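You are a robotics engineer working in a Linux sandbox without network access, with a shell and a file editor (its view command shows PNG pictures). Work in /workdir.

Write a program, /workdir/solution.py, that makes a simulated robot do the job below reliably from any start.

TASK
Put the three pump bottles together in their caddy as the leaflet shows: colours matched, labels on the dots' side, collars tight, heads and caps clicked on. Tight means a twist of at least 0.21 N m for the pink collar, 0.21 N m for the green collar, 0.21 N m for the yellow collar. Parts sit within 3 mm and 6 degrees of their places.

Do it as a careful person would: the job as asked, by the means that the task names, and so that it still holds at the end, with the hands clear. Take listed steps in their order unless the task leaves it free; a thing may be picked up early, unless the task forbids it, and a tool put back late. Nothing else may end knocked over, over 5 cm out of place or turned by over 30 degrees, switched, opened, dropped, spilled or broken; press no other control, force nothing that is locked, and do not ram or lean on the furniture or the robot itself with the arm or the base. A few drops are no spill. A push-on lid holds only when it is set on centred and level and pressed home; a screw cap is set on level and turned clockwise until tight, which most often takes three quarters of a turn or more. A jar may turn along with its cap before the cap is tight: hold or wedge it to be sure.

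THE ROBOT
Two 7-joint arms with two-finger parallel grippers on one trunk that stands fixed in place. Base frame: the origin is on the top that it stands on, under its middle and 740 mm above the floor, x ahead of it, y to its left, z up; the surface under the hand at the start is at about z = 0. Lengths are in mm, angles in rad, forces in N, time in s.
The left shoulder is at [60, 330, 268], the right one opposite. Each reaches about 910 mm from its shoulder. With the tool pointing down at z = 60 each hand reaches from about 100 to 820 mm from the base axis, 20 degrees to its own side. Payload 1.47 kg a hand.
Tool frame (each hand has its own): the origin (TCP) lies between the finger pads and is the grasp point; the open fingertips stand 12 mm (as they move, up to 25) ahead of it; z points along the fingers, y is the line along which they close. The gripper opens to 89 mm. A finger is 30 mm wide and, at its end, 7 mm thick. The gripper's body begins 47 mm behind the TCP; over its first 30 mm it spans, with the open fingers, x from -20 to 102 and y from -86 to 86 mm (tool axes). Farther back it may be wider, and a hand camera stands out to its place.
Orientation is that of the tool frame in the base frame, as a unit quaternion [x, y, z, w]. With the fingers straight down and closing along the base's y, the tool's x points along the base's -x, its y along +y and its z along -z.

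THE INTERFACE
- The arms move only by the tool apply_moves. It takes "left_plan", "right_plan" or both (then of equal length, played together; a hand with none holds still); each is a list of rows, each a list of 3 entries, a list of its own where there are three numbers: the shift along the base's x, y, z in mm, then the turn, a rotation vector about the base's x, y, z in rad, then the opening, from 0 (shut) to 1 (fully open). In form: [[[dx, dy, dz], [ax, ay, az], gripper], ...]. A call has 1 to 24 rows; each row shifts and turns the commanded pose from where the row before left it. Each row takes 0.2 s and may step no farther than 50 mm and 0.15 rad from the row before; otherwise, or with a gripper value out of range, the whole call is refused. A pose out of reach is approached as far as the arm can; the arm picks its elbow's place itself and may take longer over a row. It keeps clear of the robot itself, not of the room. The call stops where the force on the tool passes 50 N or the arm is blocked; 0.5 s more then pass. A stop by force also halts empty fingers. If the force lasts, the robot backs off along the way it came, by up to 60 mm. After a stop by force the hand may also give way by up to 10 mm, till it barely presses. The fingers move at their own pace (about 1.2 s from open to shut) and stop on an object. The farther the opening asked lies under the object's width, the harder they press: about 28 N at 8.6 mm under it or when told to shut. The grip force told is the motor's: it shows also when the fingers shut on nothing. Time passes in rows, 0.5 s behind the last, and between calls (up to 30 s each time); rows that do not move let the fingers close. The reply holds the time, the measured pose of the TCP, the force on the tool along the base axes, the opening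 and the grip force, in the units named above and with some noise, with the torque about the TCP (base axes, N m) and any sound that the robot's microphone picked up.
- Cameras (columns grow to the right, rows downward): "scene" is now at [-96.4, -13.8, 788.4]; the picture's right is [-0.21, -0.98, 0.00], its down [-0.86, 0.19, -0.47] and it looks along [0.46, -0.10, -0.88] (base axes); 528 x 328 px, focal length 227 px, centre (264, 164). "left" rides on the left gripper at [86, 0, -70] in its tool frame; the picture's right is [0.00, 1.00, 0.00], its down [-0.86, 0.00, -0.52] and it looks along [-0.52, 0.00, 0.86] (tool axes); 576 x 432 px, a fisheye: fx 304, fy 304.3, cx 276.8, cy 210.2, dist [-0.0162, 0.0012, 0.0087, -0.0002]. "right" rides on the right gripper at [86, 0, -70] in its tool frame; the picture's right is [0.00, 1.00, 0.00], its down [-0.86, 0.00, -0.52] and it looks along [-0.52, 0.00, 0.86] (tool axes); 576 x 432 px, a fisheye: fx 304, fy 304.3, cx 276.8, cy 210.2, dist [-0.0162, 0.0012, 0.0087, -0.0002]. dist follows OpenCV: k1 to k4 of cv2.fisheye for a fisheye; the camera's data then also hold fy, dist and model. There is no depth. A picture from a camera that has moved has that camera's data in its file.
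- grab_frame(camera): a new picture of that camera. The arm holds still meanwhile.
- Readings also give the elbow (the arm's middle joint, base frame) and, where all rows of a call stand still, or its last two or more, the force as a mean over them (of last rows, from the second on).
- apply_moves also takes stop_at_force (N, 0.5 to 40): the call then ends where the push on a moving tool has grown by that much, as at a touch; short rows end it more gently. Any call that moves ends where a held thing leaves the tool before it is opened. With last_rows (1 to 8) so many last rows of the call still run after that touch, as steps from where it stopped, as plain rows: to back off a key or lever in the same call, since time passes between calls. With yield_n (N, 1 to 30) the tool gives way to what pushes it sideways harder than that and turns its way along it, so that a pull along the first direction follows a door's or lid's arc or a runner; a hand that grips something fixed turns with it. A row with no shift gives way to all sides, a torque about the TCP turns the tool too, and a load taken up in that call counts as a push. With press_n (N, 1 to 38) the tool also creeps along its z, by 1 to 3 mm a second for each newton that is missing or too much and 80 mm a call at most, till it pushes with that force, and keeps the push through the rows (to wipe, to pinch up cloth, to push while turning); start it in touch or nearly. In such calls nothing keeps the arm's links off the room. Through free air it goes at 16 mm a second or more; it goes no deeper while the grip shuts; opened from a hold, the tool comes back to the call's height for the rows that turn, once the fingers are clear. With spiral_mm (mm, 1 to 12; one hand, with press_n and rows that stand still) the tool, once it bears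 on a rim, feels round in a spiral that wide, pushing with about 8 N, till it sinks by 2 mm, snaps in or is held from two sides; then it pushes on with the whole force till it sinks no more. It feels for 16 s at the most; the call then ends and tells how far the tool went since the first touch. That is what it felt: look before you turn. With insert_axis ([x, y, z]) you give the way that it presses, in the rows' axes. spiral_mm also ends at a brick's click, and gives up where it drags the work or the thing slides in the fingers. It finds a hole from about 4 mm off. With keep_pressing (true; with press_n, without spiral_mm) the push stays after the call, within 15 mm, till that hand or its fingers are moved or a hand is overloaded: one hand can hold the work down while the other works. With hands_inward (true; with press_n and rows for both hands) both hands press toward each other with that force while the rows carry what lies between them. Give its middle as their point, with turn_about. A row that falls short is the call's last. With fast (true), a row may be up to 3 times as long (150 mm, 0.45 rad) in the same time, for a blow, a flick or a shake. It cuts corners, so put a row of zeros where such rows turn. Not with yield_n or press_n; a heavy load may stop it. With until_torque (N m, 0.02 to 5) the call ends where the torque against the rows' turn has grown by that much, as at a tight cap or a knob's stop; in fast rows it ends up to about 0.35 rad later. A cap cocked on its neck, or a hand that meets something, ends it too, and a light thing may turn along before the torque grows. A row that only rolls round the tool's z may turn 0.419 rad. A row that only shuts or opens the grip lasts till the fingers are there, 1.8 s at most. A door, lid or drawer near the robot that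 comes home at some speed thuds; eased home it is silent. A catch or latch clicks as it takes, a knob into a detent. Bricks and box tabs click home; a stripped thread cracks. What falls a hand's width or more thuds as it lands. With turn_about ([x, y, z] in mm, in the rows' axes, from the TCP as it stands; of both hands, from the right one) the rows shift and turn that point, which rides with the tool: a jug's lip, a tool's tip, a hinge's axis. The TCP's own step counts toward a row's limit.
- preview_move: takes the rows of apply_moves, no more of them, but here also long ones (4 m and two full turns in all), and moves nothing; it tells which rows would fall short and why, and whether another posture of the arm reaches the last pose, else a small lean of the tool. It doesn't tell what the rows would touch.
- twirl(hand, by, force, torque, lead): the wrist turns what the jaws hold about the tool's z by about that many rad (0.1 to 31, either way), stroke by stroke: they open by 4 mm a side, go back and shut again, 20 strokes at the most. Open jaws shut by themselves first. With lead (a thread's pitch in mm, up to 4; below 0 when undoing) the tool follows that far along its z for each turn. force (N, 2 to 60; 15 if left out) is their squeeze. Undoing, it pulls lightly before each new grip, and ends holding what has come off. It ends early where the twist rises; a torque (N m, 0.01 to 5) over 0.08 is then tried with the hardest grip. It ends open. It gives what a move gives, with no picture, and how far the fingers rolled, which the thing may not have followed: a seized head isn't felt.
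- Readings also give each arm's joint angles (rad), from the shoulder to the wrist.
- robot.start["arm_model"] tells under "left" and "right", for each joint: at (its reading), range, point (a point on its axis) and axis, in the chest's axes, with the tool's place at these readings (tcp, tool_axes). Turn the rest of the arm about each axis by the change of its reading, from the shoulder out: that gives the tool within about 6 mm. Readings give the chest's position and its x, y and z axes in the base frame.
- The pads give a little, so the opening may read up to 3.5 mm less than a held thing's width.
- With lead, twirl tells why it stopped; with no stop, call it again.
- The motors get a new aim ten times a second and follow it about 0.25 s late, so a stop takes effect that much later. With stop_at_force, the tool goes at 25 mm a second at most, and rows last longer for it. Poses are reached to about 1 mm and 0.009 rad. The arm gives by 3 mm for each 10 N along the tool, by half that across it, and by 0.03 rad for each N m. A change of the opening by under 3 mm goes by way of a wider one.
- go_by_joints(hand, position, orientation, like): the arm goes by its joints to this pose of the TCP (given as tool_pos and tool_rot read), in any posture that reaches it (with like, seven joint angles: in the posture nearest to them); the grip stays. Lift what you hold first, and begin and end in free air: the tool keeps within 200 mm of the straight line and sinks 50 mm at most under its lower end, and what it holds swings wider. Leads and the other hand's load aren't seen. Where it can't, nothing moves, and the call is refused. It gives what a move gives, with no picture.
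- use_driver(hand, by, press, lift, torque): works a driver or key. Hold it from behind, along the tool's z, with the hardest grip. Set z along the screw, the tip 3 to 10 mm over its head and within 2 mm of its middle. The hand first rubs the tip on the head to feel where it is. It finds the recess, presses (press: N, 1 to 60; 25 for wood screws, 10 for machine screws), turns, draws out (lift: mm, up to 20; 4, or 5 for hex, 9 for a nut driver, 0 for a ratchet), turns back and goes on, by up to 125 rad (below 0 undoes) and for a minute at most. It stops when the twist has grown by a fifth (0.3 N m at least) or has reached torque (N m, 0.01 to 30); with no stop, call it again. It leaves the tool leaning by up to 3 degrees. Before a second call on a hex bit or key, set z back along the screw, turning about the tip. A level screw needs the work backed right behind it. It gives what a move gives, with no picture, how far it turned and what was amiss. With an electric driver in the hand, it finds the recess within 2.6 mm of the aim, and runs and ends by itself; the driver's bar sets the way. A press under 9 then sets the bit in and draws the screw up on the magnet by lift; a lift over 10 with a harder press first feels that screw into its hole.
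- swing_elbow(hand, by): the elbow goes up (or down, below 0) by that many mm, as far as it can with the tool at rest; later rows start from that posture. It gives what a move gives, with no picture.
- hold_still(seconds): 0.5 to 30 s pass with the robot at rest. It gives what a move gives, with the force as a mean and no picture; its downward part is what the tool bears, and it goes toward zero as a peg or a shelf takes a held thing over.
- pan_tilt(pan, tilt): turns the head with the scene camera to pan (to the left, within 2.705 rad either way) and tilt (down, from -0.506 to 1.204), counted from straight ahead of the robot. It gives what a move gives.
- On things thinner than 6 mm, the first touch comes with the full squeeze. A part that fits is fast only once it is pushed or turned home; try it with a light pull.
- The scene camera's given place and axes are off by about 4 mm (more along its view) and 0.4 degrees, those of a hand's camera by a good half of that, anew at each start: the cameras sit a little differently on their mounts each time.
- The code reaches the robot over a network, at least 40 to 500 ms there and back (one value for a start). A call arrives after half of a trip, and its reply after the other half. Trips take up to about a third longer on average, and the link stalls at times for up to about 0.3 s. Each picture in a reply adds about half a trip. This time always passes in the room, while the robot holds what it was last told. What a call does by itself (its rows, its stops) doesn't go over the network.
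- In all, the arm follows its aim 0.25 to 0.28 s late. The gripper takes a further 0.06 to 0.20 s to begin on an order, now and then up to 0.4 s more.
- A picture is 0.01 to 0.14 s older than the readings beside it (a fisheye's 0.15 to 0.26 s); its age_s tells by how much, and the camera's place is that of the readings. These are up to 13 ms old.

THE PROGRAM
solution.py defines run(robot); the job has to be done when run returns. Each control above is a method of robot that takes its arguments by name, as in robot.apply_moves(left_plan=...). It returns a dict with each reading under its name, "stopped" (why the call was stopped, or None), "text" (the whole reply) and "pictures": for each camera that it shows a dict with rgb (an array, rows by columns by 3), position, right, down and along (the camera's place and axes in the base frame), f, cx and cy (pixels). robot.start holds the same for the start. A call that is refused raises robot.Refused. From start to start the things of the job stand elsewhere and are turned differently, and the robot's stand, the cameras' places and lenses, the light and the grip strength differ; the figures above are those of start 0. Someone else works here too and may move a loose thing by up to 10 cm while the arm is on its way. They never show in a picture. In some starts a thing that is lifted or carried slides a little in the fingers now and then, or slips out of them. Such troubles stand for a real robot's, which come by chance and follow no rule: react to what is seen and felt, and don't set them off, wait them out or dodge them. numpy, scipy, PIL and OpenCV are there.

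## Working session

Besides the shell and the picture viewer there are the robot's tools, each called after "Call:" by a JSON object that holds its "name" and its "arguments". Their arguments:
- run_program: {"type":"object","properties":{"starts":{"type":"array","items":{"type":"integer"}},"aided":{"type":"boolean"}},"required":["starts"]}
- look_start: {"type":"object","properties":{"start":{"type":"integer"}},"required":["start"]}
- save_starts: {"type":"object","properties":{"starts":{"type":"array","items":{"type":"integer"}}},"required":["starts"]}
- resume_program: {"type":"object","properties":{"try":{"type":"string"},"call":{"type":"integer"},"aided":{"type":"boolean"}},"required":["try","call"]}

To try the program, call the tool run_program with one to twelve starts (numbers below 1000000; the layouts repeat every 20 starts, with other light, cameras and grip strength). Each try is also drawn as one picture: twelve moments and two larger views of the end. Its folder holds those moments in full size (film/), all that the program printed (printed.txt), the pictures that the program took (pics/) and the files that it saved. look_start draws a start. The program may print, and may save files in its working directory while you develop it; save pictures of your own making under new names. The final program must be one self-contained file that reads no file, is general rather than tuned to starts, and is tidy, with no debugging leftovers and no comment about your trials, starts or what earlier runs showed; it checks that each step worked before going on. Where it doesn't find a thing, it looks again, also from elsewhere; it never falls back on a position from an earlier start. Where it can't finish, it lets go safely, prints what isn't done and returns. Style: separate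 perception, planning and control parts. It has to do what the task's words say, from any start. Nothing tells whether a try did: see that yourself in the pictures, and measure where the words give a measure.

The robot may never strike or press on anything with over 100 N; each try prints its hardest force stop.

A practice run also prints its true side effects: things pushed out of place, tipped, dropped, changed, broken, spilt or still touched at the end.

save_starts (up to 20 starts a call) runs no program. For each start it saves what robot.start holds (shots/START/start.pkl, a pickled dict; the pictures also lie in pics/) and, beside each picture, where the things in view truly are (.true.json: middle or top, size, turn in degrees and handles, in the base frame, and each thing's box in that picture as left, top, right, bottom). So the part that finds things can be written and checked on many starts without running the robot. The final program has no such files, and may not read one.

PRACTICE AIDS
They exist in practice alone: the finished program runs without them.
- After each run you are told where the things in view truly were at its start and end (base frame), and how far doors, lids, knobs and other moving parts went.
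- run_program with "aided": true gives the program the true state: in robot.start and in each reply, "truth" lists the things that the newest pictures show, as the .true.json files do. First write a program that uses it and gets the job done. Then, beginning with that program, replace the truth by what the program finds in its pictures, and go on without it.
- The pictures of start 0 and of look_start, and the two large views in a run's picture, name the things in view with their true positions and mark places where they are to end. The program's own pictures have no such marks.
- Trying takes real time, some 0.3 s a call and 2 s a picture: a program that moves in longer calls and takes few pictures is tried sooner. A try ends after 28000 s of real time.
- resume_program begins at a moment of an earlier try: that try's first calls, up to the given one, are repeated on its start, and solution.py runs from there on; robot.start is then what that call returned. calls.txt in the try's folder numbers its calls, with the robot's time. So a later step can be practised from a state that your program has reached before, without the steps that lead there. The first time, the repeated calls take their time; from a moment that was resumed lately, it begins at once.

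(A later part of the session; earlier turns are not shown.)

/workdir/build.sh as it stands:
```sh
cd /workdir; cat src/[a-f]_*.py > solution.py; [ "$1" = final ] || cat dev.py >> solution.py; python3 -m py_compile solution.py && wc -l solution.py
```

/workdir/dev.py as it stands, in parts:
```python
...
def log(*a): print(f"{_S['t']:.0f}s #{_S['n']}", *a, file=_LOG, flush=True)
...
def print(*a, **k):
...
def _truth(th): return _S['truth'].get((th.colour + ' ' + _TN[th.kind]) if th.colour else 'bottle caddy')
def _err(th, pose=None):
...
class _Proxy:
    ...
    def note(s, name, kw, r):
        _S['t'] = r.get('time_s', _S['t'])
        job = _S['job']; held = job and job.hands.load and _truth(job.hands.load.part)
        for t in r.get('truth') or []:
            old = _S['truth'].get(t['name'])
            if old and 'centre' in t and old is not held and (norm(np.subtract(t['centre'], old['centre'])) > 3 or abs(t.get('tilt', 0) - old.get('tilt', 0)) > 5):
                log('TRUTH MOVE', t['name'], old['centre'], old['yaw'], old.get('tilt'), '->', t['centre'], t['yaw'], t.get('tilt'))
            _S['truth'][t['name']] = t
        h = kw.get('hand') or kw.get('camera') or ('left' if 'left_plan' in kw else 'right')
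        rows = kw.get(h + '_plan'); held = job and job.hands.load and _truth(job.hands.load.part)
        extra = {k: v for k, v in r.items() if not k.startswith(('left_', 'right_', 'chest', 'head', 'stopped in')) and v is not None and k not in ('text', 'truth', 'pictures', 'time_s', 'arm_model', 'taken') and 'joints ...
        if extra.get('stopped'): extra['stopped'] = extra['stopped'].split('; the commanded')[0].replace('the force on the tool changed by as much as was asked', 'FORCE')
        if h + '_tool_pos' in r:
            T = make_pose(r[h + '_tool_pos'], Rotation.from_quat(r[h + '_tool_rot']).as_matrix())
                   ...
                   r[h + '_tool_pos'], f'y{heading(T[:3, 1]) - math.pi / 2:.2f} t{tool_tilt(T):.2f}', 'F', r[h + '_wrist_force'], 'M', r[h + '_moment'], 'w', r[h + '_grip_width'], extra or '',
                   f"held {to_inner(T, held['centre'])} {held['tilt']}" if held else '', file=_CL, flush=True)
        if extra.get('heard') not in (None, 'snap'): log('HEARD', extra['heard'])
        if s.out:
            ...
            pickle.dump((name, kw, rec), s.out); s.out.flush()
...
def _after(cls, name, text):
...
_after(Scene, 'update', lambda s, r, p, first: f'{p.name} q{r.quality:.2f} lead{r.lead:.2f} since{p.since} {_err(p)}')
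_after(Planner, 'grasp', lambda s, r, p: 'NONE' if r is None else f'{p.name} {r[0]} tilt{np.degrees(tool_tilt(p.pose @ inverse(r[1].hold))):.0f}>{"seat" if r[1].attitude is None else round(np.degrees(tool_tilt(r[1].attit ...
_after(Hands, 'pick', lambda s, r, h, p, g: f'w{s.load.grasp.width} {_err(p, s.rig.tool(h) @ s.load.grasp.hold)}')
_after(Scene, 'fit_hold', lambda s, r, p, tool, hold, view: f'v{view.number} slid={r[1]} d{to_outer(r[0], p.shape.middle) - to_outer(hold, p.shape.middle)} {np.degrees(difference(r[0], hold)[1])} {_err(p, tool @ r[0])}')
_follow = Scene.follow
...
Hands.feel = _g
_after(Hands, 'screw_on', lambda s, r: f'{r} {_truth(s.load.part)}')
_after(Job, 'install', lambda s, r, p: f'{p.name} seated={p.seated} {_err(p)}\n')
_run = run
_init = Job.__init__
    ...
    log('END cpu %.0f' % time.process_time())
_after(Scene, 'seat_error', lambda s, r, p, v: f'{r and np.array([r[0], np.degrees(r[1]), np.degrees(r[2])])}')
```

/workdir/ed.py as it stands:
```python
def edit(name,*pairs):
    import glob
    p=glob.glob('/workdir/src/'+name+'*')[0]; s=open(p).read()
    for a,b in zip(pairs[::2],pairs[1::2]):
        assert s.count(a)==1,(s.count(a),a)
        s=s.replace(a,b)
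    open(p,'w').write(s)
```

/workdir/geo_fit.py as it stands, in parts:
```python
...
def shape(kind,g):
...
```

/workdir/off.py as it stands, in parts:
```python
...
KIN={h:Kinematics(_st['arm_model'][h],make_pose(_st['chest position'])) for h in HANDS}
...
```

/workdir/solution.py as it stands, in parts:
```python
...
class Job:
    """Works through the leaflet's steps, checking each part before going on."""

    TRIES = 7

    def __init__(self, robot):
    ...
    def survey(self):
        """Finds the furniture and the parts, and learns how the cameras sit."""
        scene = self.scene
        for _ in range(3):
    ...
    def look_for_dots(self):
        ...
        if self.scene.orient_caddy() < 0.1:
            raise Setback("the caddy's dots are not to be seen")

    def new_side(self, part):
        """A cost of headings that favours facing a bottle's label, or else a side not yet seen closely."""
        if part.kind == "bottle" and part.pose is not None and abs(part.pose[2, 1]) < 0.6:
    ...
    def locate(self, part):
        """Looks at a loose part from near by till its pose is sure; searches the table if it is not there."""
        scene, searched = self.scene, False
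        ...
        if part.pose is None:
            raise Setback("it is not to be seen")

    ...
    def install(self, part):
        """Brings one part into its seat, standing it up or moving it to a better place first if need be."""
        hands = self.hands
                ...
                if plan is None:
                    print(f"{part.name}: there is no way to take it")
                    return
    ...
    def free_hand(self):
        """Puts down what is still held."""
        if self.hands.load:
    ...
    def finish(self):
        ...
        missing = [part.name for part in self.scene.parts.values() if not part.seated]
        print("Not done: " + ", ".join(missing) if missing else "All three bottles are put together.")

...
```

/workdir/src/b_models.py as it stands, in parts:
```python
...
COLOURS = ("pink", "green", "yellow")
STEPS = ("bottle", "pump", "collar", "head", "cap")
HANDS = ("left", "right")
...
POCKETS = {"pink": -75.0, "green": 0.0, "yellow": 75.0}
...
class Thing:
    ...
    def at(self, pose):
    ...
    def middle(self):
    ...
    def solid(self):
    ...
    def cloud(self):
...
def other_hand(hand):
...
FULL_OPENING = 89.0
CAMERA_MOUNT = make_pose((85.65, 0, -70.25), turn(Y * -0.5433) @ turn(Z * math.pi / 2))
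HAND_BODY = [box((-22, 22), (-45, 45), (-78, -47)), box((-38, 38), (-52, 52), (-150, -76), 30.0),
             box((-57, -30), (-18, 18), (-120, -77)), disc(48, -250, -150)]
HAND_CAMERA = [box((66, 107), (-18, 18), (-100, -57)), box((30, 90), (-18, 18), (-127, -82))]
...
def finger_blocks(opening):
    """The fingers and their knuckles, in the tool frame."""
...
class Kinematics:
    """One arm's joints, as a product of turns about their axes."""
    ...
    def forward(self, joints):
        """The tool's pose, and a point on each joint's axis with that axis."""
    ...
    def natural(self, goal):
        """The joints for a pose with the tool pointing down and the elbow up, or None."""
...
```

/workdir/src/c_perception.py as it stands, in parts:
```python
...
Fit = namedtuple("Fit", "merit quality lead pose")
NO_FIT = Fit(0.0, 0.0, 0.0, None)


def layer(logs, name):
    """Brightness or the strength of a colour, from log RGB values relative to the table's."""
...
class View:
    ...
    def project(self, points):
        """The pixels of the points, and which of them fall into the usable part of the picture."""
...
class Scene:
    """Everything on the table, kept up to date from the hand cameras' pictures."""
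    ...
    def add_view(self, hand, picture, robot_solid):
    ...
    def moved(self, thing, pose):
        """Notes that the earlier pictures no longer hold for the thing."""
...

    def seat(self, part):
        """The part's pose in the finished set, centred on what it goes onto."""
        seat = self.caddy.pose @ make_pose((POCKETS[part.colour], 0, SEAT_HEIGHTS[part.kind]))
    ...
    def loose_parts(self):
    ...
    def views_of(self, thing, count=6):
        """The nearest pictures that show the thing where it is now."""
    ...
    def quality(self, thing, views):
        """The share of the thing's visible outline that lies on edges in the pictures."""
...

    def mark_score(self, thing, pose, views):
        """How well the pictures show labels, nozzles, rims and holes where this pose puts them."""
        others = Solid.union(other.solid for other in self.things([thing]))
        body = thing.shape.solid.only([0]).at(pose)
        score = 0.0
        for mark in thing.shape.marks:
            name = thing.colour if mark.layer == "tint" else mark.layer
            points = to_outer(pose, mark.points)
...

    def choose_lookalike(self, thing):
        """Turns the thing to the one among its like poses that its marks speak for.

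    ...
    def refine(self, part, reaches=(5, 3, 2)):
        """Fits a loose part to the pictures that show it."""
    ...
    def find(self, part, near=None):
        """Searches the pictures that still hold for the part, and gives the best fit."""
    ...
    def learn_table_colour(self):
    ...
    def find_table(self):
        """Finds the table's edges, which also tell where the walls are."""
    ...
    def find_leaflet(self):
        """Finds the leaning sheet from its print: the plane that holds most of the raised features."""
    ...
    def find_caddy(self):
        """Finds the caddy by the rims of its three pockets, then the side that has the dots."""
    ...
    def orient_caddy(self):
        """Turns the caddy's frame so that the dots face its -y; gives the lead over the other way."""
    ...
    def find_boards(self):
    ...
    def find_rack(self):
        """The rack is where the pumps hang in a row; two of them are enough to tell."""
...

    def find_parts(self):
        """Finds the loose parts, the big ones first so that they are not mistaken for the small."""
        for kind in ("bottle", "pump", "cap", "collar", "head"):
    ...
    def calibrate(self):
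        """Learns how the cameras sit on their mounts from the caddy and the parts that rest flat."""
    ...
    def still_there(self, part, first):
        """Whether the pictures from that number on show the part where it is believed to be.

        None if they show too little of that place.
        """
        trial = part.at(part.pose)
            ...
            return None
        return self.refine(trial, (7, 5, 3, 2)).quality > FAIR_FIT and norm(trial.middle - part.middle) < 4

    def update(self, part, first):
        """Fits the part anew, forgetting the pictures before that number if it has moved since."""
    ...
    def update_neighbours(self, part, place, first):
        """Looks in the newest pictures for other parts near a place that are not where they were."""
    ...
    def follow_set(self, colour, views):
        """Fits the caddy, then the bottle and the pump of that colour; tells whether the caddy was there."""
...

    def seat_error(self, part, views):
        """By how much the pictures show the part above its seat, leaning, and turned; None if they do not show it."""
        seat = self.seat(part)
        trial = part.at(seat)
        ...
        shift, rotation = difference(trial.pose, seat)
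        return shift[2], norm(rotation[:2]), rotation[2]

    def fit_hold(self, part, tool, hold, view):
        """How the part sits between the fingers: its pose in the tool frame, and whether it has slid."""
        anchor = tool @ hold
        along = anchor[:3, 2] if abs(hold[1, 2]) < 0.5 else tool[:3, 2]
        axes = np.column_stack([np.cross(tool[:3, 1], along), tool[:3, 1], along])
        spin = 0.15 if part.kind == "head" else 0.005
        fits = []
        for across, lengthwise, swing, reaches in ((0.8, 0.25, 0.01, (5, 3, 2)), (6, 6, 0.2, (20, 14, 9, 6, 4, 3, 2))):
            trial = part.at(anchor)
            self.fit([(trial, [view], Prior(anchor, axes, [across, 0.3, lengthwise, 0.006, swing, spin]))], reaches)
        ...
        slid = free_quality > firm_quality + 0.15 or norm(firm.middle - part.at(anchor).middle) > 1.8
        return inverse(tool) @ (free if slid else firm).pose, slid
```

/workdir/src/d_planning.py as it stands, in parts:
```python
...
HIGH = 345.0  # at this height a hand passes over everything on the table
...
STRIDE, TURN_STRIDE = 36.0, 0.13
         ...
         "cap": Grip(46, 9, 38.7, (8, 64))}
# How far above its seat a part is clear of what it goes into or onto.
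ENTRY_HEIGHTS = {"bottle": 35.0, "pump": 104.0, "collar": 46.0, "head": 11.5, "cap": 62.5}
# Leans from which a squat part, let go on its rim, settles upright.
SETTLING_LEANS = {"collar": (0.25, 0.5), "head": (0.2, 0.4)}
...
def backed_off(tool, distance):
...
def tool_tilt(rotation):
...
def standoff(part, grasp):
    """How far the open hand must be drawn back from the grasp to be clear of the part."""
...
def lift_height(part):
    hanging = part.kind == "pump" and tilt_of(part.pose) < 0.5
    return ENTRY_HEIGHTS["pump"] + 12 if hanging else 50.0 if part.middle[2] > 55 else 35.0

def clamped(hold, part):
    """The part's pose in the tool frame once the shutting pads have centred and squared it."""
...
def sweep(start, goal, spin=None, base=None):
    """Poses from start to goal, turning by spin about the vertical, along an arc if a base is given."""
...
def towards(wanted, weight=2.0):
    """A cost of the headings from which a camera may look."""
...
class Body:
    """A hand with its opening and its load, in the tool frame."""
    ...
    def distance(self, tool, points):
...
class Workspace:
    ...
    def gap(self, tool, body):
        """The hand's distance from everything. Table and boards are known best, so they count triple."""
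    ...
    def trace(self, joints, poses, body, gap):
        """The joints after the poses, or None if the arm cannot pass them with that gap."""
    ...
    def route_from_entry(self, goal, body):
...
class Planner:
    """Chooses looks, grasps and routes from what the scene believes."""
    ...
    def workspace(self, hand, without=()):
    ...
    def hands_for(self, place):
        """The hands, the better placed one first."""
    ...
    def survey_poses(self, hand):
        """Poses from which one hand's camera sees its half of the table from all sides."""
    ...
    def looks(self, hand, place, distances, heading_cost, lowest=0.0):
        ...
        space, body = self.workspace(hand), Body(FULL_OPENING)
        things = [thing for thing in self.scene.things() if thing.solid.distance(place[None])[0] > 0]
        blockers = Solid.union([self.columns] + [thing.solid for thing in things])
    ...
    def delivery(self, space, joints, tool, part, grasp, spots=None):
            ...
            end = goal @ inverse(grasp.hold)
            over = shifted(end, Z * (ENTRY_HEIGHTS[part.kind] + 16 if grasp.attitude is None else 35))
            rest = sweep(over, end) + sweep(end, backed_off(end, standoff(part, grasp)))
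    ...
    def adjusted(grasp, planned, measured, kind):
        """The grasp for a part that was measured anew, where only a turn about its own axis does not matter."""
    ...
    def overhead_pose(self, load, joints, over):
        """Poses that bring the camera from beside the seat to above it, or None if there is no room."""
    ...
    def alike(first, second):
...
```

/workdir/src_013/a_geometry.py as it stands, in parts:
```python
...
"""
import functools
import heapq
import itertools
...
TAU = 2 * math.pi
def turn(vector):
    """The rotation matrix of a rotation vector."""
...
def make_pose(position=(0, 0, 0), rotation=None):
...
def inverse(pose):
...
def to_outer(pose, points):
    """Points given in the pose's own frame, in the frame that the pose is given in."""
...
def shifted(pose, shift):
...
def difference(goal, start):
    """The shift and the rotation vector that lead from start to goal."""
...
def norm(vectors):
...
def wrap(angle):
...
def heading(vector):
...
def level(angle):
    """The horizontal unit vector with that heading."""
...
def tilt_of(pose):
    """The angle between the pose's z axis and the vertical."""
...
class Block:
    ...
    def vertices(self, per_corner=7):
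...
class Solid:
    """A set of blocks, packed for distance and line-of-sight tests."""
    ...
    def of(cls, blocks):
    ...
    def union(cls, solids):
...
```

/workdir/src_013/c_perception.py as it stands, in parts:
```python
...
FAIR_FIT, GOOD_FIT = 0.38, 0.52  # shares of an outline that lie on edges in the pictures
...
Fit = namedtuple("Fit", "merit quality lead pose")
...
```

```bash
cd /workdir && cat > src/e_control.py <<'E'


# ======================================================================================
# Control
# ======================================================================================

class Setback(Exception):
    """A step did not work. It may work when it is tried again."""


class CaddyMoved(Setback):
    """The caddy is not where it was last seen."""


class Rig:
    """The robot's two arms with their cameras, and its latest readings."""

    MAX_ROWS = 24
    MAX_SWING = 1.1

    def __init__(self, robot, scene):
        self.robot, self.scene, self.reading = robot, scene, robot.start
        chest = make_pose(self.reading["chest position"], np.array(self.reading["chest axes"]).T)
        self.arms = {hand: Kinematics(robot.start["arm_model"][hand], chest) for hand in HANDS}
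        self.openings = dict.fromkeys(HANDS, FULL_OPENING)
        self.biases = dict.fromkeys(HANDS, np.zeros(3))
        self.snapped = False

    def call(self, control, **arguments):
        """Runs one of the robot's controls; gives the reason why it stopped early, if it did."""
        try:
            self.reading = getattr(self.robot, control)(**arguments)
        except self.robot.Refused as refusal:
            raise Setback(f"{control} was refused: {refusal}") from refusal
        self.snapped |= "snap" in str(self.reading.get("heard"))
        if any("out of reach" in name for name in self.reading):
            raise Setback("the arm fell short")
        return self.reading.get("stopped")

    def tool(self, hand):
        """The tool's pose, in line with the places that its camera's pictures give."""
        return make_pose(self.reading[f"{hand}_tool_pos"] + self.biases[hand],
                         Rotation.from_quat(self.reading[f"{hand}_tool_rot"]).as_matrix())

    def joints(self, hand):
        return np.array(self.reading[f"{hand}_joint angles"])

    def width(self, hand):
        return self.reading[f"{hand}_grip_width"]

    def steps(self, hand, steps, **options):
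        """Plays (shift, turn) steps; gives the reason for a stop."""
        opening = self.openings[hand] / FULL_OPENING
        rows = [[shift.tolist(), rotation.tolist(), opening] for shift, rotation in steps]
        for start in range(0, len(rows), self.MAX_ROWS):
            stopped = self.call("apply_moves", **{f"{hand}_plan": rows[start:start + self.MAX_ROWS]}, **options)
            if stopped:
                return stopped
        return None

    def rest(self, hand, rows=1, **options):
        return self.steps(hand, np.zeros((rows, 2, 3)), **options)

    def grip(self, hand, opening):
        self.openings[hand] = float(min(opening, FULL_OPENING))
        self.rest(hand)

    def move(self, hand, poses, **options):
        """Goes through the poses in free air."""
        if not poses:
            return
        poses = [self.tool(hand)] + sweep(self.tool(hand), poses[0]) + list(poses[1:])
        stopped = self.steps(hand, map(difference, poses[1:], poses), **options)
        if stopped or norm(self.tool(hand)[:3, 3] - poses[-1][:3, 3]) > 15:
            raise Setback(f"the {hand} hand did not arrive ({stopped})")

    def descend(self, hand, poses, body, floor):
        """Goes through the poses; slowly and by feel from where the body stays lower than the floor."""
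        high = [index for index, pose in enumerate(poses, 1) if to_outer(pose, body.probes)[:, 2].min() >= floor - 1]
        self.move(hand, poses[:max(high, default=0)])
        self.move(hand, poses[max(high, default=0):], stop_at_force=10.0)

    def settle(self, hand, goal, tolerance=0.4):
        """Corrects the last millimetres, as far as the joints' friction lets it."""
        for attempt in range(6):
            shift, rotation = difference(goal, self.tool(hand))
            if norm(shift * [1, 1, 0.5]) < tolerance * (1 + attempt / 8) and norm(rotation) < 0.012:
                return
            self.move(hand, [shifted(goal, shift * (-0.25 if attempt else 0))] * 2)

    def feel(self, hand, goal, force, stride=5.0):
        """Goes straight towards the goal; tells whether that much force stopped the hand."""
        shift, rotation = difference(goal, self.tool(hand))
        count = math.ceil(max(norm(shift) / stride, norm(rotation) / TURN_STRIDE, 1e-6))
        return bool(self.steps(hand, [(shift / count, rotation / count)] * count, stop_at_force=force))

    def jump(self, hand, pose):
        """Goes by the joints to a pose high over the table, in the arm's natural posture; far ones in stages."""
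        arm = self.arms[hand]
        end = arm.natural(pose)
        if end is None:
            raise Setback("the arm has no posture for it")
        swing = heading(pose[:3, 3] - arm.base) - heading(self.tool(hand)[:3, 3] - arm.base)
        postures = np.linspace(self.joints(hand), end, int(abs(swing) / self.MAX_SWING) + 2)[1:]
        for joints, stage in zip(postures, [arm.forward(joints)[0] for joints in postures[:-1]] + [pose]):
            stopped = self.call("go_by_joints", hand=hand, position=stage[:3, 3].tolist(), like=joints.tolist(),
                                orientation=Rotation.from_matrix(stage[:3, :3]).as_quat().tolist())
            if stopped:
                raise Setback(f"the {hand} hand did not arrive ({stopped})")

    def photo(self, hand):
        """Adds a picture from the hand's camera to the scene."""
        self.rest(hand)
        picture = self.robot.grab_frame(camera=hand)["pictures"][hand]
        solids = []
        for each in HANDS:
            blocks = finger_blocks(self.width(each)) + (HAND_BODY + HAND_CAMERA) * (each != hand)
            solids += [Solid.of(blocks).at(self.tool(each)), Solid.of(self.arms[each].blocks(self.joints(each)))]
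        view = self.scene.add_view(hand, picture, Solid.union(solids))
        self.biases[hand] = (view.told_pose @ inverse(CAMERA_MOUNT))[:3, 3] - self.reading[f"{hand}_tool_pos"]
        return view


class Load:
    """A part in a hand: the grasp as it is believed to be now, and how and from where the part was taken."""

    def __init__(self, hand, part, grasp, origin):
        self.hand, self.part, self.grasp, self.origin = hand, part, grasp, origin
        self.first_hold = grasp.hold

    def tool_for(self, pose):
        return pose @ inverse(self.grasp.hold)

    @property
    def body(self):
        return Body(self.grasp.width, self.part, self.grasp.hold)

    @property
    def slide(self):
        return norm(self.part.at(self.grasp.hold).middle - self.part.at(self.first_hold).middle)


# How a part goes into its seat: the heights above it at which it is centred before it meets an opening,
# the height under which it has gone in, the force that ends the descent, and its play in the opening.
Mating = namedtuple("Mating", "gates inside force play")
MATINGS = {"bottle": Mating((33,), 3.0, 6.0, 1.2), "pump": Mating((100, 31), 3.0, 4.0, 2.0),
           "collar": Mating((46, 18), 12.4, 5.0, 1.0), "head": Mating((10.5,), 7.2, 4.0, 0.7),
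           "cap": Mating((61, 29), 3.7, 6.0, 1.0)}
PRESS_FORCES = {"head": 12.0, "cap": 15.0}
COLLAR_TORQUE, COLLAR_PITCH = 0.3, 3.0


class Hands:
    """Looking, picking, carrying and fitting, by one hand at a time while the other is parked."""

    def __init__(self, rig, scene, planner):
        self.rig, self.scene, self.planner = rig, scene, planner
        self.load = None

    # -- With the hand empty

    def rise(self, hand):
        """Brings the hand up to where the arm can swing freely."""
        rig, space, tool = self.rig, self.planner.workspace(hand), self.rig.tool(hand)
        entry = space.entry(tool)
        if norm(entry[:3, 3] - tool[:3, 3]) < 35 and tool_tilt(tool) < 0.2:
            return
        route = space.route(rig.joints(hand), tool, entry, Body(rig.width(hand)))
        if route is not None:
            rig.move(hand, route.poses)
            return
        back = backed_off(tool, 30 * (tool[2, 3] < 150))
        up = shifted(back, Z * (HIGH - back[2, 3]))
        rig.move(hand, sweep(tool, back) + sweep(back, up) + sweep(up, entry), stop_at_force=15.0)

    def park(self, hand):
        park = self.planner.parks[hand]
        if not self.planner.alike(self.rig.tool(hand), park):
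            self.rise(hand)
            self.rig.jump(hand, park)

    def travel(self, hand, goal, opening=FULL_OPENING):
        """Brings the hand to the goal in the posture that the planner counts on."""
        self.park(other_hand(hand))
        rig, space, body = self.rig, self.planner.workspace(hand), Body(opening)
        planned = space.route_from_entry(goal, body)
        route = space.route(rig.joints(hand), rig.tool(hand), goal, Body(max(opening, rig.width(hand))))
        if planned and (route is None or len(route.poses) > 30 or abs(route.joints - planned.joints).max() > 0.3):
            self.rise(hand)
            rig.jump(hand, space.entry(goal))
            route = planned
        if route is None:
            raise Setback("there is no clear way")
        rig.openings[hand] = opening
        rig.descend(hand, route.poses, body, space.floor)

    def look(self, place, distances, heading_cost=None, lowest=0.0, hands=None):
        """Takes pictures of a place from those horizontal distances, and gives them."""
        views = []
        for hand in hands or self.planner.hands_for(place):
            cost = heading_cost or towards(heading(self.rig.tool(hand)[:3, 1]) - math.pi / 2, 0.3)
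            for poses in itertools.islice(self.planner.looks(hand, place, distances, cost, lowest), 3):
                with contextlib.suppress(Setback):
                    for pose in poses:
                        self.travel(hand, pose)
                        views.append(self.rig.photo(hand))
                    return views
        return views

    def take(self, hand, part, grasp):
        """Goes from over the part down round it, and shuts the fingers."""
        rig = self.rig
        tool = part.pose @ inverse(grasp.hold)
        hover = backed_off(tool, standoff(part, grasp))
        rig.settle(hand, hover, 1.5)
        if rig.feel(hand, backed_off(tool, 2.5), 7.0):
            rig.move(hand, [hover])
            raise Setback("the fingers met something on the way to it")
        rig.settle(hand, tool, 0.9)
        rig.grip(hand, 0)
        width = rig.width(hand)
        nozzle_between = part.kind == "head" and grasp.attitude is not None
        if not -3.5 < width - grasp.width < (7.5 if nozzle_between else 2):
            rig.grip(hand, grasp.opening)
            rig.move(hand, [hover])
            raise Setback(f"the fingers shut to {width} mm")
        tool = rig.tool(hand)
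        grasp = grasp._replace(hold=clamped(inverse(tool) @ part.pose, part), width=width)
        self.load = Load(hand, part, grasp, tool @ grasp.hold)

    def pick(self, hand, part, grasp):
        """Takes hold of the part after a last look at it, and lifts it."""
        scene, planned = self.scene, part.pose
        self.travel(hand, backed_off(planned @ inverse(grasp.hold), standoff(part, grasp)), grasp.opening)
        if scene.still_there(part, self.rig.photo(hand).number) is False:
            scene.lose(part, part.middle)
            raise Setback("it is no longer where it was")
        grasp = self.planner.adjusted(grasp, planned, scene.refine(part).pose, part.kind)
        if grasp is None:
            raise Setback("it lies otherwise than it seemed")
        self.take(hand, part, grasp)
        lifted = shifted(self.rig.tool(hand), Z * lift_height(part))
        scene.lose(part, part.middle)
        self.carry([lifted])
        if part.kind == "head" and grasp.attitude is None:
            self.look_past_load(spin=0.15)

    # -- With a load

    @contextlib.contextmanager
    def holding(self):
        """Makes sure, after a move, that the part is still between the fingers."""
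        load, rig = self.load, self.rig
        try:
            yield load.hand
        finally:
            if rig.width(load.hand) < load.grasp.width - 3:
                rig.rest(load.hand, 3)
            if rig.width(load.hand) < 3:
                self.scene.lose(load.part, load.part.at(rig.tool(load.hand) @ load.grasp.hold).middle)
                self.load = None
                raise Setback("it slipped out of the fingers")

    def carry(self, poses, floor=0.0):
        with self.holding() as hand:
            self.rig.descend(hand, poses, self.load.body, floor)

    def feel(self, goal, force, stride=5.0):
        with self.holding() as hand:
            return self.rig.feel(hand, goal, force, stride)

    def look_past_load(self, spin=0.01):
        """Takes a picture, reads from it how the part sits in the hand, and gives it."""
        load = self.load
        with self.holding() as hand:
            view = self.rig.photo(hand)
        tool = self.rig.tool(hand)
        load.grasp = load.grasp._replace(hold=self.scene.fit_hold(load.part, tool, load.grasp.hold, view, spin))
        view.robot_solid = Solid.union([view.robot_solid, load.part.at(tool @ load.grasp.hold).solid])
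        return view

    def deliver(self):
        """Carries the part to over its seat or a free spot; gives the pose that it is to get there."""
        load, space = self.load, self.planner.workspace(self.load.hand)
        delivery = self.planner.delivery(space, self.rig.joints(load.hand), self.rig.tool(load.hand),
                                         load.part, load.grasp)
        if delivery is None:
            raise Setback("there is no clear way to carry it")
        self.carry(delivery.route.poses, space.floor)
        return delivery.goal

    def let_go(self):
        """Opens the fingers and draws the hand back."""
        load, rig = self.load, self.rig
        tool = rig.tool(load.hand)
        rig.grip(load.hand, max(load.grasp.width + 10, load.grasp.opening))
        self.load = None
        self.scene.moved(load.part, tool @ load.grasp.hold)
        rig.move(load.hand, [backed_off(tool, standoff(load.part, load.grasp))])

    def set_down(self, goal):
        """Lowers the part from over the goal till it rests, and lets go."""
        load = self.load
        self.look_past_load()
        tool = load.tool_for(goal)
        self.carry([shifted(tool, Z * (self.rig.tool(load.hand)[2, 3] - tool[2, 3]))])
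        if not self.feel(shifted(tool, Z * 4), 4.0):
            self.feel(shifted(tool, Z * -6), 3.0, 1.5)
        self.let_go()

    def put_back(self):
        """Returns the part to where it was taken from, or else to a free spot."""
        load, rig, space = self.load, self.rig, self.planner.workspace(self.load.hand)
        over = shifted(load.tool_for(load.origin), Z * lift_height(load.part.at(load.origin)))
        route = space.route(rig.joints(load.hand), rig.tool(load.hand), over, load.body)
        if route is None:
            load.grasp = load.grasp._replace(attitude=rig.tool(load.hand)[:3, :3])
            self.set_down(self.deliver())
        else:
            self.carry(route.poses, space.floor)
            self.set_down(load.origin)

    def put_down_here(self):
        """Lowers the part by feel onto whatever is under it, and lets go."""
        tool = self.rig.tool(self.load.hand)
        self.feel(shifted(tool, -Z * to_outer(tool, self.load.body.probes)[:, 2].min()), 4.0)
        self.let_go()

    # -- Putting together

    def aim(self, goal):
        """Measures the seat and the part in the hand together; gives the tool's pose at the seat."""
        load, rig = self.load, self.rig
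        over = rig.tool(load.hand)
        views = []
        beyond = self.planner.overhead_pose(load, rig.joints(load.hand), over)
        if beyond is not None:
            self.carry(beyond + beyond[-1:])
            views.append(self.look_past_load())
            self.carry(beyond[-2::-1] + [over])
        views.append(self.look_past_load())
        if load.part.kind in ("collar", "head") and load.slide > 4.5:
            raise Setback("it has slid too far in the fingers")
        if not self.scene.follow_set(load.part.colour, views):
            raise CaddyMoved("the caddy is no longer where it was")
        seat = self.scene.seat(load.part)
        if load.part.kind not in ("bottle", "head"):
            seat[:3, :3] = goal[:3, :3]
        return load.tool_for(seat)

    def lower_into(self, tool):
        """Lowers the part into its seat. Where it meets a rim, it tries again a little to the side.

        Gives the tool's pose at the seat as it was found, or None.
        """
        load = self.load
        mating = MATINGS[load.part.kind]
        height = self.rig.tool(load.hand)[2, 3] - tool[2, 3]
        ahead = heading(tool[:3, 1]) - math.pi / 2
        self.carry([shifted(tool, Z * height)])
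        for offset in [np.zeros(3)] + [1.3 * mating.play * level(ahead + way * TAU / 4) for way in (0, 2, 1, 3)]:
            aim = shifted(tool, offset)
            for gate in (gate for gate in mating.gates if gate < height):
                if self.feel(shifted(aim, Z * gate), mating.force):
                    break
                with self.holding() as hand:
                    self.rig.settle(hand, shifted(aim, Z * gate), mating.play / 2)
            else:
                self.feel(shifted(aim, Z * (mating.inside - 5)), mating.force, 1.0 if mating.gates[-1] < 20 else 2.5)
            height = self.rig.tool(load.hand)[2, 3] - tool[2, 3]
            if height < mating.inside:
                return aim
            height = min([gate for gate in mating.gates if gate > height], default=height + 3) + 0.1
            self.carry([shifted(aim, Z * height)])
        return None

    def press_home(self, tool):
        """Pushes a head or a cap down; tells whether it clicked."""
        for force in PRESS_FORCES[self.load.part.kind] * np.array([1, 1, 1.3, 1.7]):
            if not self.rig.snapped:
                self.feel(shifted(tool, Z * -force / 3), float(force), 1.0)
        return self.rig.snapped

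    def screw_on(self, tool):
        """Turns the collar down its thread till the twist is well over what counts as tight.

        A collar that jams at once or never gets tight is undone again. Tells whether it is tight.
        """
        rig, hand = self.rig, self.load.hand
        rig.rest(hand, 4, press_n=6.0)
        rolled = 0.0
        for _ in range(4):
            stopped = rig.call("twirl", hand=hand, by=2 * TAU, force=15.0, torque=COLLAR_TORQUE, lead=COLLAR_PITCH)
            rolled += rig.reading["fingers rolled"]
            if "torque asked for" in str(stopped):
                if rolled > 1.5 * TAU:
                    return True
                break
            rig.feel(hand, make_pose(tool[:3, 3] + Z * 2.5, rig.tool(hand)[:3, :3]), 5.0)
        rig.call("twirl", hand=hand, by=-min(rolled + TAU, 4 * TAU), force=40.0, lead=-COLLAR_PITCH)
        rig.grip(hand, 0)
        return False

    def fasten(self, tool):
        kind = self.load.part.kind
        return self.screw_on(tool) if kind == "collar" else kind not in PRESS_FORCES or self.press_home(tool)

    def fit(self):
        """Puts the part in the hand into its seat, makes it fast and lets go."""
        goal = self.deliver()
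        hand = self.load.hand
        height = self.rig.tool(hand)[2, 3]
        for _ in range(3):
            self.rig.snapped = False
            tool = self.lower_into(self.aim(goal))
            if tool is not None and self.fasten(tool):
                self.let_go()
                return
            tool = self.rig.tool(hand)
            self.carry([shifted(tool, Z * (height - tool[2, 3]))])
        raise Setback("it does not go on")

    def turn_head(self, hand, head, grasp, angle):
        """Turns a head on its pump about the vertical."""
        self.travel(hand, backed_off(head.pose @ inverse(grasp.hold), standoff(head, grasp)), grasp.opening)
        self.take(hand, head, grasp)
        count = math.ceil(abs(angle) / 0.05)
        try:
            self.rig.steps(hand, [(np.zeros(3), Z * angle / count)] * count, until_torque=0.15)
        finally:
            self.let_go()
E
cat > src/f_job.py <<'E'


# ======================================================================================
# The job
# ======================================================================================

class Job:
    """Works through the leaflet's steps, checking each part before going on."""

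    TRIES = 8
    HEIGHT_TOLERANCE, LEAN_TOLERANCE, NOZZLE_TOLERANCE = 3.5, 0.09, 0.06

    def __init__(self, robot):
        self.scene = Scene()
        self.rig = Rig(robot, self.scene)
        self.planner = Planner(self.scene, self.rig.arms)
        self.hands = Hands(self.rig, self.scene, self.planner)
        self.troubles = {}  # the last setback with each part

    # -- Finding things

    def photograph_table(self):
        for hand in HANDS:
            for pose in self.planner.survey_poses(hand):
                with contextlib.suppress(Setback):
                    self.hands.park(other_hand(hand))
                    self.hands.rise(hand)
                    if self.rig.openings[hand] < FULL_OPENING:
                        self.rig.grip(hand, FULL_OPENING)
                    self.rig.jump(hand, pose)
                    self.rig.photo(hand)

    def survey(self):
        """Finds the furniture and the parts, and learns how the cameras sit."""
        scene = self.scene
        for _ in range(3):
            scene.views.clear()
            self.photograph_table()
            if scene.find_furniture():
                break
        else:
            raise Setback("the caddy or the pumps' rack is not to be seen")
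        scene.find_parts()
        for hand in reversed(HANDS):
            for side in (-Y, Y):
                facing = towards(heading(scene.caddy.pose[:3, :3] @ side))
                self.hands.look(to_outer(scene.caddy.pose, Z * 42), (140, 20), facing, hands=[hand])
        scene.calibrate()
        if scene.orient_caddy() < 0.15:
            self.look_for_dots()

    def look_for_dots(self):
        caddy = self.scene.caddy.pose
        for side, x in itertools.product((-1, 1), POCKETS.values()):
            self.hands.look(to_outer(caddy, [x, side * 42, 20]), (120,), towards(heading(caddy[:3, 1] * -side)))
        if self.scene.orient_caddy() < 0.1:
            raise Setback("the caddy's dots are not to be seen")

    def find_caddy_again(self):
        first = self.scene.view_count
        self.photograph_table()
        self.scene.find_set(first)

    def new_side(self, part):
        """A cost of headings that favours facing a bottle's label, or else a side not yet seen closely."""
        if part.kind == "bottle" and part.pose is not None and abs(part.pose[2, 1]) < 0.6:
            return towards(heading(part.pose[:3, 1]))
        place = part.last_place if part.pose is None else part.middle
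        seen = [heading(place - view.eye) for view in self.scene.views
                if view.number >= part.since and 50 < norm((place - view.eye)[:2]) < 170 and view.project(place)[1]]
        return lambda looking: -2 * min((abs(wrap(looking - angle)) for angle in seen), default=0)

    def locate(self, part):
        """Looks at a loose part from near by till its pose is sure; searches the table if it is not there."""
        scene, searched = self.scene, False
        for attempt in range(7):
            first = scene.view_count
            if part.pose is not None:
                place = part.middle
                self.hands.look(place, (140, 60) if attempt else (105, 25), self.new_side(part) if attempt else None)
            elif part.last_place is not None and attempt < 2:
                place = part.last_place * [1, 1, 0]
                self.hands.look(place, (170, 40), self.new_side(part), lowest=290)
            elif not searched:
                part.since, searched = first, True
                self.photograph_table()
                scene.find(part)
                continue
            else:
                break
            fit = scene.update(part, first)
            scene.update_neighbours(part, place, first)
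            if part.pose is None or norm((part.middle - place)[:2]) > 25:
                continue
            sides_known = fit.lead > 0.4 or part.kind not in ("bottle", "head")
            if attempt >= 4 or sides_known and fit.quality > GOOD_FIT - 0.12 * (part.kind == "pump"):
                return
        if part.pose is None:
            raise Setback("it is not to be seen")

    # -- Checking

    def inspect(self, part, hand):
        """Looks at a part just put in place; gives the pictures and its Offset, or None if they do not show it.

        Labels are looked at from the dots' side. Nozzles show best from behind, against the table.
        """
        scene = self.scene
        seat, views, offset = scene.seat(part), [self.rig.photo(hand)], None
        looks = {"bottle": [(Y, 150)], "head": [(-Y, 70)]}.get(part.kind, [None])
        for look in looks + [(Y, 110), (-Y, 130)]:
            if look is not None:
                top = to_outer(seat, Z * part.shape.vertices[:, 2].max())
                views = self.hands.look(top, look[1:], towards(heading(seat[:3, :3] @ look[0])),
                                        hands=[hand, other_hand(hand)]) or views
            scene.follow_set(part.colour, views)
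            offset = scene.seat_offset(part, views)
            if offset and abs(offset.height) < self.HEIGHT_TOLERANCE and offset.lean < self.LEAN_TOLERANCE:
                return views, offset
        return views, None

    def check(self, part, hand, grasp):
        """Takes the part as seated if it looks so, or if it has clicked or got tight there."""
        scene = self.scene
        views, offset = self.inspect(part, hand)
        seat = scene.seat(part)
        if part.kind in ("bottle", "pump") and offset is None:
            raise Setback("it does not sit in its place")
        if part.kind == "bottle" and scene.label_score(part, seat, views) < -0.3:
            raise Setback("its label faces the wrong way")
        part.seated = True
        try:
            for _ in range(2):
                if part.kind == "head" and offset and abs(offset.turn) > self.NOZZLE_TOLERANCE:
                    part.pose = seat @ make_pose(rotation=turn(Z * offset.turn))
                    self.hands.turn_head(hand, part, grasp, -offset.turn)
                    offset = self.inspect(part, hand)[1]
        finally:
            part.pose = scene.seat(part)
        if offset is None:
            print(f"The {part.name} is fast, but does not look right.")

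    # -- Assembling

    def move(self, part, plan):
        """Takes the part into its seat or onto a free spot, as planned."""
        hand, grasp = plan
        attempt = hand, part.pose @ inverse(grasp.hold)
        try:
            self.hands.pick(hand, part, grasp)
            load = self.hands.load
            if grasp.attitude is not None:
                self.hands.set_down(self.hands.deliver())
                return
            self.hands.fit()
        except Setback:
            self.planner.failures.append(attempt)
            raise
        self.check(part, hand, load.grasp._replace(hold=load.first_hold))

    def make_room(self, part):
        """Puts aside a neighbour that keeps the fingers from the part."""
        neighbours = [other for other in self.scene.loose_parts() if other is not part and other.kind != "pump"
                      and other.solid.distance(part.cloud).min() < 70]
        for other in sorted(neighbours, key=lambda other: other.solid.distance(part.cloud).min()):
            self.locate(other)
            plan = self.planner.grasp(other, aside=True)
            if plan is not None:
                self.move(other, plan)
                return
        raise Setback("there is no way to take it")

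    def install(self, part):
        """Brings one part into its seat, standing it up or moving it to a better place first if need be."""
        for _ in range(self.TRIES):
            if part.seated:
                return
            try:
                self.locate(part)
                plan = self.planner.grasp(part)
                if plan is None:
                    self.make_room(part)
                else:
                    self.move(part, plan)
            except Setback as setback:
                self.troubles[part] = setback
                self.free_hand()
                if isinstance(setback, CaddyMoved):
                    self.find_caddy_again()

    def free_hand(self):
        """Puts down what is still held."""
        for put_down in (self.hands.put_back, self.hands.put_back, self.hands.put_down_here, self.hands.let_go):
            if self.hands.load:
                with contextlib.suppress(Setback):
                    put_down()

    def assemble(self):
        parts = self.scene.parts
        for step, kind in enumerate(STEPS):
            for colour in COLOURS * 2:
                if step == 0 or parts[STEPS[step - 1], colour].seated:
                    self.install(parts[kind, colour])

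    def finish(self):
        """Takes the hands clear and tells what is not done."""
        self.free_hand()
        for hand in HANDS:
            with contextlib.suppress(Setback):
                self.hands.rise(hand)
        missing = [part for part in self.scene.parts.values() if not part.seated]
        for part in missing:
            print(f"Not done: the {part.name}: {self.troubles.get(part, 'an earlier step is not done')}.")
        if not missing:
            print("All three bottles are put together.")


def run(robot):
    job = Job(robot)
    try:
        job.survey()
        job.assemble()
    except Setback as setback:
        print(f"Stopped: {setback}.")
    job.finish()
E
python3 - <<'E'
from ed import edit
edit('a_','import functools\n','import contextlib\nimport functools\n')
edit('d_',
'''# How far above its seat a part is clear of what it goes into or onto.
ENTRY_HEIGHTS = {"bottle": 35.0, "pump": 104.0, "collar": 46.0, "head": 11.5, "cap": 62.5}
''','''# How far above its seat a part is carried: clear of what it goes onto, even if it slides in the fingers.
HOVER_HEIGHTS = {"bottle": 57.0, "pump": 120.0, "collar": 62.0, "head": 27.5, "cap": 82.0}
''',
'''ENTRY_HEIGHTS["pump"] + 12 if hanging''','''HOVER_HEIGHTS["pump"] if hanging''',
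'''(ENTRY_HEIGHTS[part.kind] + 16 if''','''(HOVER_HEIGHTS[part.kind] if''')
edit('c_',
'''NO_FIT = Fit(0.0, 0.0, 0.0, None)
''','''NO_FIT = Fit(0.0, 0.0, 0.0, None)
# By how much a part stands above its seat, leans, and is turned about the vertical.
Offset = namedtuple("Offset", "height lean turn")
''',
'''    def seat(self, part):
''','''    def lose(self, part, place):
        """Notes that the part has to be looked for, beginning at the place."""
        self.moved(part, None)
        part.last_place = place

    def seat(self, part):
''',
'''    def mark_score(self, thing, pose, views):
        """How well the pictures show labels, nozzles, rims and holes where this pose puts them."""
''','''    def mark_score(self, thing, pose, views, marks=None):
        """How well the pictures show labels, nozzles, rims and holes where this pose puts them."""
''',
'''        for mark in thing.shape.marks:
''','''        for mark in marks or thing.shape.marks:
''',
'''    def choose_lookalike(self, thing):
''','''    def label_score(self, bottle, pose, views):
        return self.mark_score(bottle, pose, views, bottle.shape.marks[:1])

    def choose_lookalike(self, thing):
''',
'''    def find_parts(self):
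''','''    def find_furniture(self):
        """Finds everything but the loose parts; tells whether the caddy and the rack were among it."""
        if not all(any(view.camera is camera for view in self.views) for camera in self.cameras.values()):
            return False
        self.learn_table_colour()
        self.find_table()
        if self.find_caddy() < NO_MATCH:
            return False
        self.calibrate()
        self.find_table()
        self.find_leaflet()
        self.find_boards()
        self.find_rack()
        return self.rack.pose is not None and self.quality(self.caddy, self.views_of(self.caddy, 8)) > FAIR_FIT

    def find_parts(self):
''',
'''        None if they show too little of that place.
''','''        None if they do not tell.
''',
'''        return self.refine(trial, (7, 5, 3, 2)).quality > FAIR_FIT and norm(trial.middle - part.middle) < 4
''','''        quality = self.refine(trial, (7, 5, 3, 2)).quality
        if quality > FAIR_FIT:
            return bool(norm(trial.middle - part.middle) < 4)
        return None if quality > NO_MATCH else False
''',
'''    def seat_error(self, part, views):
        """By how much the pictures show the part above its seat, leaning, and turned; None if they do not show it."""
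''','''    def find_set(self, first):
        """Finds the caddy anew in the pictures from that number on, and shifts what it holds along."""
        seated = [part for part in self.parts.values() if part.seated]
        old, places = self.caddy.pose, [inverse(self.caddy.pose) @ part.pose for part in seated]
        self.caddy.since = first
        for part in seated:
            part.pose = None
        if self.find_caddy() < NO_MATCH:
            self.caddy.pose = old
        elif self.caddy.pose[:3, 0] @ old[:3, 0] < 0:
            self.caddy.pose = self.caddy.pose @ make_pose(rotation=turn(Z * math.pi))
        for part, place in zip(seated, places):
            part.pose = self.caddy.pose @ place

    def seat_offset(self, part, views):
        """The part's Offset from its seat, or None if the pictures do not show it there."""
''',
'''        return shift[2], norm(rotation[:2]), rotation[2]

    def fit_hold(self, part, tool, hold, view):
        """How the part sits between the fingers: its pose in the tool frame, and whether it has slid."""
''','''        return Offset(shift[2], norm(rotation[:2]), rotation[2])

    def fit_hold(self, part, tool, hold, view, spin):
        """The part's pose in the tool frame, where it may have slid or have turned about its axis by about spin."""
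''',
'''        spin = 0.15 if part.kind == "head" else 0.005
        fits = []
        for across, lengthwise, swing, reaches in ((0.8, 0.25, 0.01, (5, 3, 2)), (6, 6, 0.2, (20, 14, 9, 6, 4, 3, 2))):
''','''        free_swing = 0.02 if part.kind in ("collar", "head") else 0.2
        fits = []
        for across, lengthwise, swing, reaches in ((0.8, 0.25, 0.01, (5, 3, 2)),
                                                   (6, 6, free_swing, (20, 14, 9, 6, 4, 3, 2))):
''',
'''        return inverse(tool) @ (free if slid else firm).pose, slid''','''        return inverse(tool) @ (free if slid else firm).pose''')
E
sh build.sh final
```

```text
2432 solution.py
```

```bash
cd /workdir && python3 - <<'E'
from ed import edit
edit('e_',
'''        high = [index for index, pose in enumerate(poses, 1) if to_outer(pose, body.probes)[:, 2].min() >= floor - 1]
        self.move(hand, poses[:max(high, default=0)])
        self.move(hand, poses[max(high, default=0):], stop_at_force=10.0)
''','''        high = [index for index, pose in enumerate(poses, 1) if to_outer(pose, body.probes)[:, 2].min() >= floor - 1]
        self.move(hand, poses[:max(high, default=0)])
        clear = self.tool(hand)
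        try:
            self.move(hand, poses[max(high, default=0):], stop_at_force=10.0)
        except Setback:
            self.move(hand, [clear])
            raise
''')
edit('d_','''if thing.solid.distance(place[None])[0] > 0]''','''if thing.solid.distance(place[None])[0] > 12]''')
edit('f_',
'''[(-Y, 70)]''','''[(-Y, 85)]''',
'''                top = to_outer(seat, Z * part.shape.vertices[:, 2].max())
                views = self.hands.look(top, look[1:], towards(heading(seat[:3, :3] @ look[0])),
                                        hands=[hand, other_hand(hand)]) or views
''','''                facing = towards(heading(seat[:3, :3] @ look[0]))
                views = self.hands.look(part.at(seat).middle, look[1:], facing, hands=[hand, other_hand(hand)]) or views
''',
'''            if scene.find_furniture():
                break
        else:
            raise Setback("the caddy or the pumps' rack is not to be seen")
''','''            missing = scene.find_furniture()
            if not missing:
                break
        if missing not in (None, scene.leaflet):
            raise Setback(f"the {missing.name} is not to be seen")
''',
'''                self.locate(part)
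                plan = self.planner.grasp(part)
                if plan is None:
''','''                self.locate(part)
                if self.scene.rests_in_seat(part):
                    part.pose, part.seated = self.scene.seat(part), True
                    return
                plan = self.planner.grasp(part)
                if plan is None:
''')
edit('c_',
'''        """Finds everything but the loose parts; tells whether the caddy and the rack were among it."""
        if not all(any(view.camera is camera for view in self.views) for camera in self.cameras.values()):
            return False
        self.learn_table_colour()
        self.find_table()
        if self.find_caddy() < NO_MATCH:
            return False
        self.calibrate()
        self.find_table()
        self.find_leaflet()
        self.find_boards()
        self.find_rack()
        return self.rack.pose is not None and self.quality(self.caddy, self.views_of(self.caddy, 8)) > FAIR_FIT
''','''        """Finds everything but the loose parts; gives the first thing that is missing, if any."""
        if len({view.camera for view in self.views}) < len(self.cameras):
            return self.caddy
        self.learn_table_colour()
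        self.find_table()
        if self.find_caddy() > NO_MATCH:
            self.calibrate()
        if self.quality(self.caddy, self.views_of(self.caddy, 8)) < FAIR_FIT:
            return self.caddy
        self.find_table()
        self.find_leaflet()
        self.find_boards()
        self.find_rack()
        return next((thing for thing in (self.rack, self.leaflet) if thing.pose is None), None)
''',
'''    def seat_offset(self, part, views):
''','''    def rests_in_seat(self, part):
        """Whether a part that needs no fastening is already where it belongs."""
        shift, rotation = difference(part.pose, self.seat(part))
        angle = tilt_of(part.pose) if part.kind == "pump" else norm(rotation)
        return part.kind in ("bottle", "pump") and norm(shift) < 3 and angle < 0.09

    def seat_offset(self, part, views):
''')
s=open('dev.py').read()
s=s.replace('''_after(Scene, 'fit_hold', lambda s, r, p, tool, hold, view: f'v{view.number} slid={r[1]} d{to_outer(r[0], p.shape.middle) - to_outer(hold, p.shape.middle)} {np.degrees(difference(r[0], hold)[1])} {_err(p, tool @ r[0])}')''',
'''_after(Scene, 'fit_hold', lambda s, r, p, tool, hold, view, spin: f'v{view.number} d{to_outer(r, p.shape.middle) - to_outer(hold, p.shape.middle)} {np.degrees(difference(r, hold)[1])} {_err(p, tool @ r)}')''')
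s=s.replace('''_after(Scene, 'seat_error', lambda s, r, p, v: f'{r and np.array([r[0], np.degrees(r[1]), np.degrees(r[2])])}')''',
'''_after(Scene, 'seat_offset', lambda s, r, p, v: f'{p.name} {r and np.array([r[0], np.degrees(r[1]), np.degrees(r[2])])} {_err(p, s.seat(p))}')
_after(Scene, 'label_score', lambda s, r, *a: f'{r:.2f}')
_after(Scene, 'still_there', lambda s, r, p, first: f'{p.name} {r} {_err(p)}' if r is False else '')
_after(Scene, 'find_furniture', lambda s, r: f'{r and r.name} table {s.table.ravel()}')
_after(Scene, 'find_set', lambda s, r, f: _err(s.caddy))
_after(Hands, 'look', lambda s, r, *a: '' if r else 'NO LOOK')
_after(Hands, 'turn_head', lambda s, r, *a: 'TURNED')
def _sb(s, text): Exception.__init__(s, text); log('SETBACK', text[:170])
Setback.__init__ = _sb''')
s=s.replace("lambda s, r, p: 'NONE' if r is None","lambda s, r, p, *a: 'NONE' if r is None")
s=s.replace("_after(Hands, 'screw_on', lambda s, r: f'{r} {_truth(s.load.part)}')","_after(Hands, 'screw_on', lambda s, r, t: f'{r} {_truth(s.load.part)}')")
s=s.replace("_after(Job, 'install', lambda s, r, p: f'{p.name} seated={p.seated} {_err(p)}\\n')","""_install = Job.install
def _in(s, p):
    if not p.seated: _install(s, p); log('install', f'{p.name} seated={p.seated} {_err(p)}\\n')
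Job.install = _in""")
s=s.replace("""f"held {to_inner""","""np.round(r[h + '_joint angles'], 2).tolist() if name == 'go_by_joints' or extra.get('stopped') else '', f"held {to_inner""")
open('dev.py','w').write(s)
E
sh build.sh; cat > t6.py <<'E'
# planner test on all 20 layouts, from truth of the saved starts plus surveyed scenes
from top import *
def simulate(sc,pl,p,out,seat=True):
    for step in range(4):
        t=time.time(); L=next((l for h in pl.hands_for(p.middle) for l in pl.looks(h,p.middle,(105,25),lambda a:0)),None); t1=time.time(); r=pl.grasp(p); dt=time.time()-t1
        if r is None: out.append(f'{p.name}: NONE {dt:.0f}s at {p.middle.round()} tilt {np.degrees(tilt_of(p.pose)):.0f}'); return False
        h,g=r; tool=p.pose@inverse(g.hold); sp=pl.workspace(h,[p]); gap=sp.gap(tool,Body(g.opening))
        if L is None or g.attitude is not None or gap<5 or dt>3 or tool_tilt(tool)>.05 or t1-t>2: out.append(f'{p.name} {h[0]} r{norm((p.middle-KIN[h].base)[:2]):.0f} tilt{np.degrees(tool_tilt(tool)):.0f}>{"seat" if g.attitude is None else round(np.degrees(tool_tilt(g.attitude)))} gap{gap:.1f} op{g.opening:.0f} {dt:.1f}s look {L and int(L[0][2,3])} {t1-t:.1f}s')
        if g.attitude is None: return True
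        q=sp.route_from_entry(backed_off(tool,standoff(p,g)),Body(g.opening)).joints; lifted=shifted(tool,Z*lift_height(p)); q=sp.trace(q,sweep(backed_off(tool,standoff(p,g)),tool)+sweep(tool,lifted),Body(g.opening),1)
        p.pose=pl.delivery(sp,q,lifted,p,g).goal
        if tilt_of(p.pose)<.7: p.pose=make_pose([*p.middle[:2],0 if p.cloud[:,2].min()<4 else 8],turn(Z*heading(p.pose[:3,0])))
    return False
def clean(sc):
    for p in sc.parts.values():
        if p.pose is not None and .001<tilt_of(p.pose)<.3: m=p.middle; p.pose=make_pose([m[0],m[1],min((0,8,116),key=lambda z:abs(z-p.pose[2,3]))],turn(Z*heading(p.pose[:3,0])))
    return sc
if __name__=='__main__':
  for s in map(int,sys.argv[1:]):
    sc=clean(load(s)); pl=Planner(sc,KIN); out=[]; t0=time.time()
    for k in STEPS:
        for c in COLOURS:
            p=sc.parts[k,c]
            if p.pose is not None: simulate(sc,pl,p,out)
            p.pose=sc.seat(p); p.seated=True
    print(s,f'{time.time()-t0:.0f}s',*out,sep='\n    ',flush=True)
E
(python3 t6.py 100 101 102 103 104 105 106 > /tmp/a1.txt 2>&1 &  python3 t6.py 107 110 111 112 113 117 119 > /tmp/a2.txt 2>&1; wait); cat /tmp/a1.txt /tmp/a2.txt
```

```text
2548 solution.py
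Still running in the background as job /tmp/bash_jobs.1000/9b0e9ac72964 (pid 3533).
```

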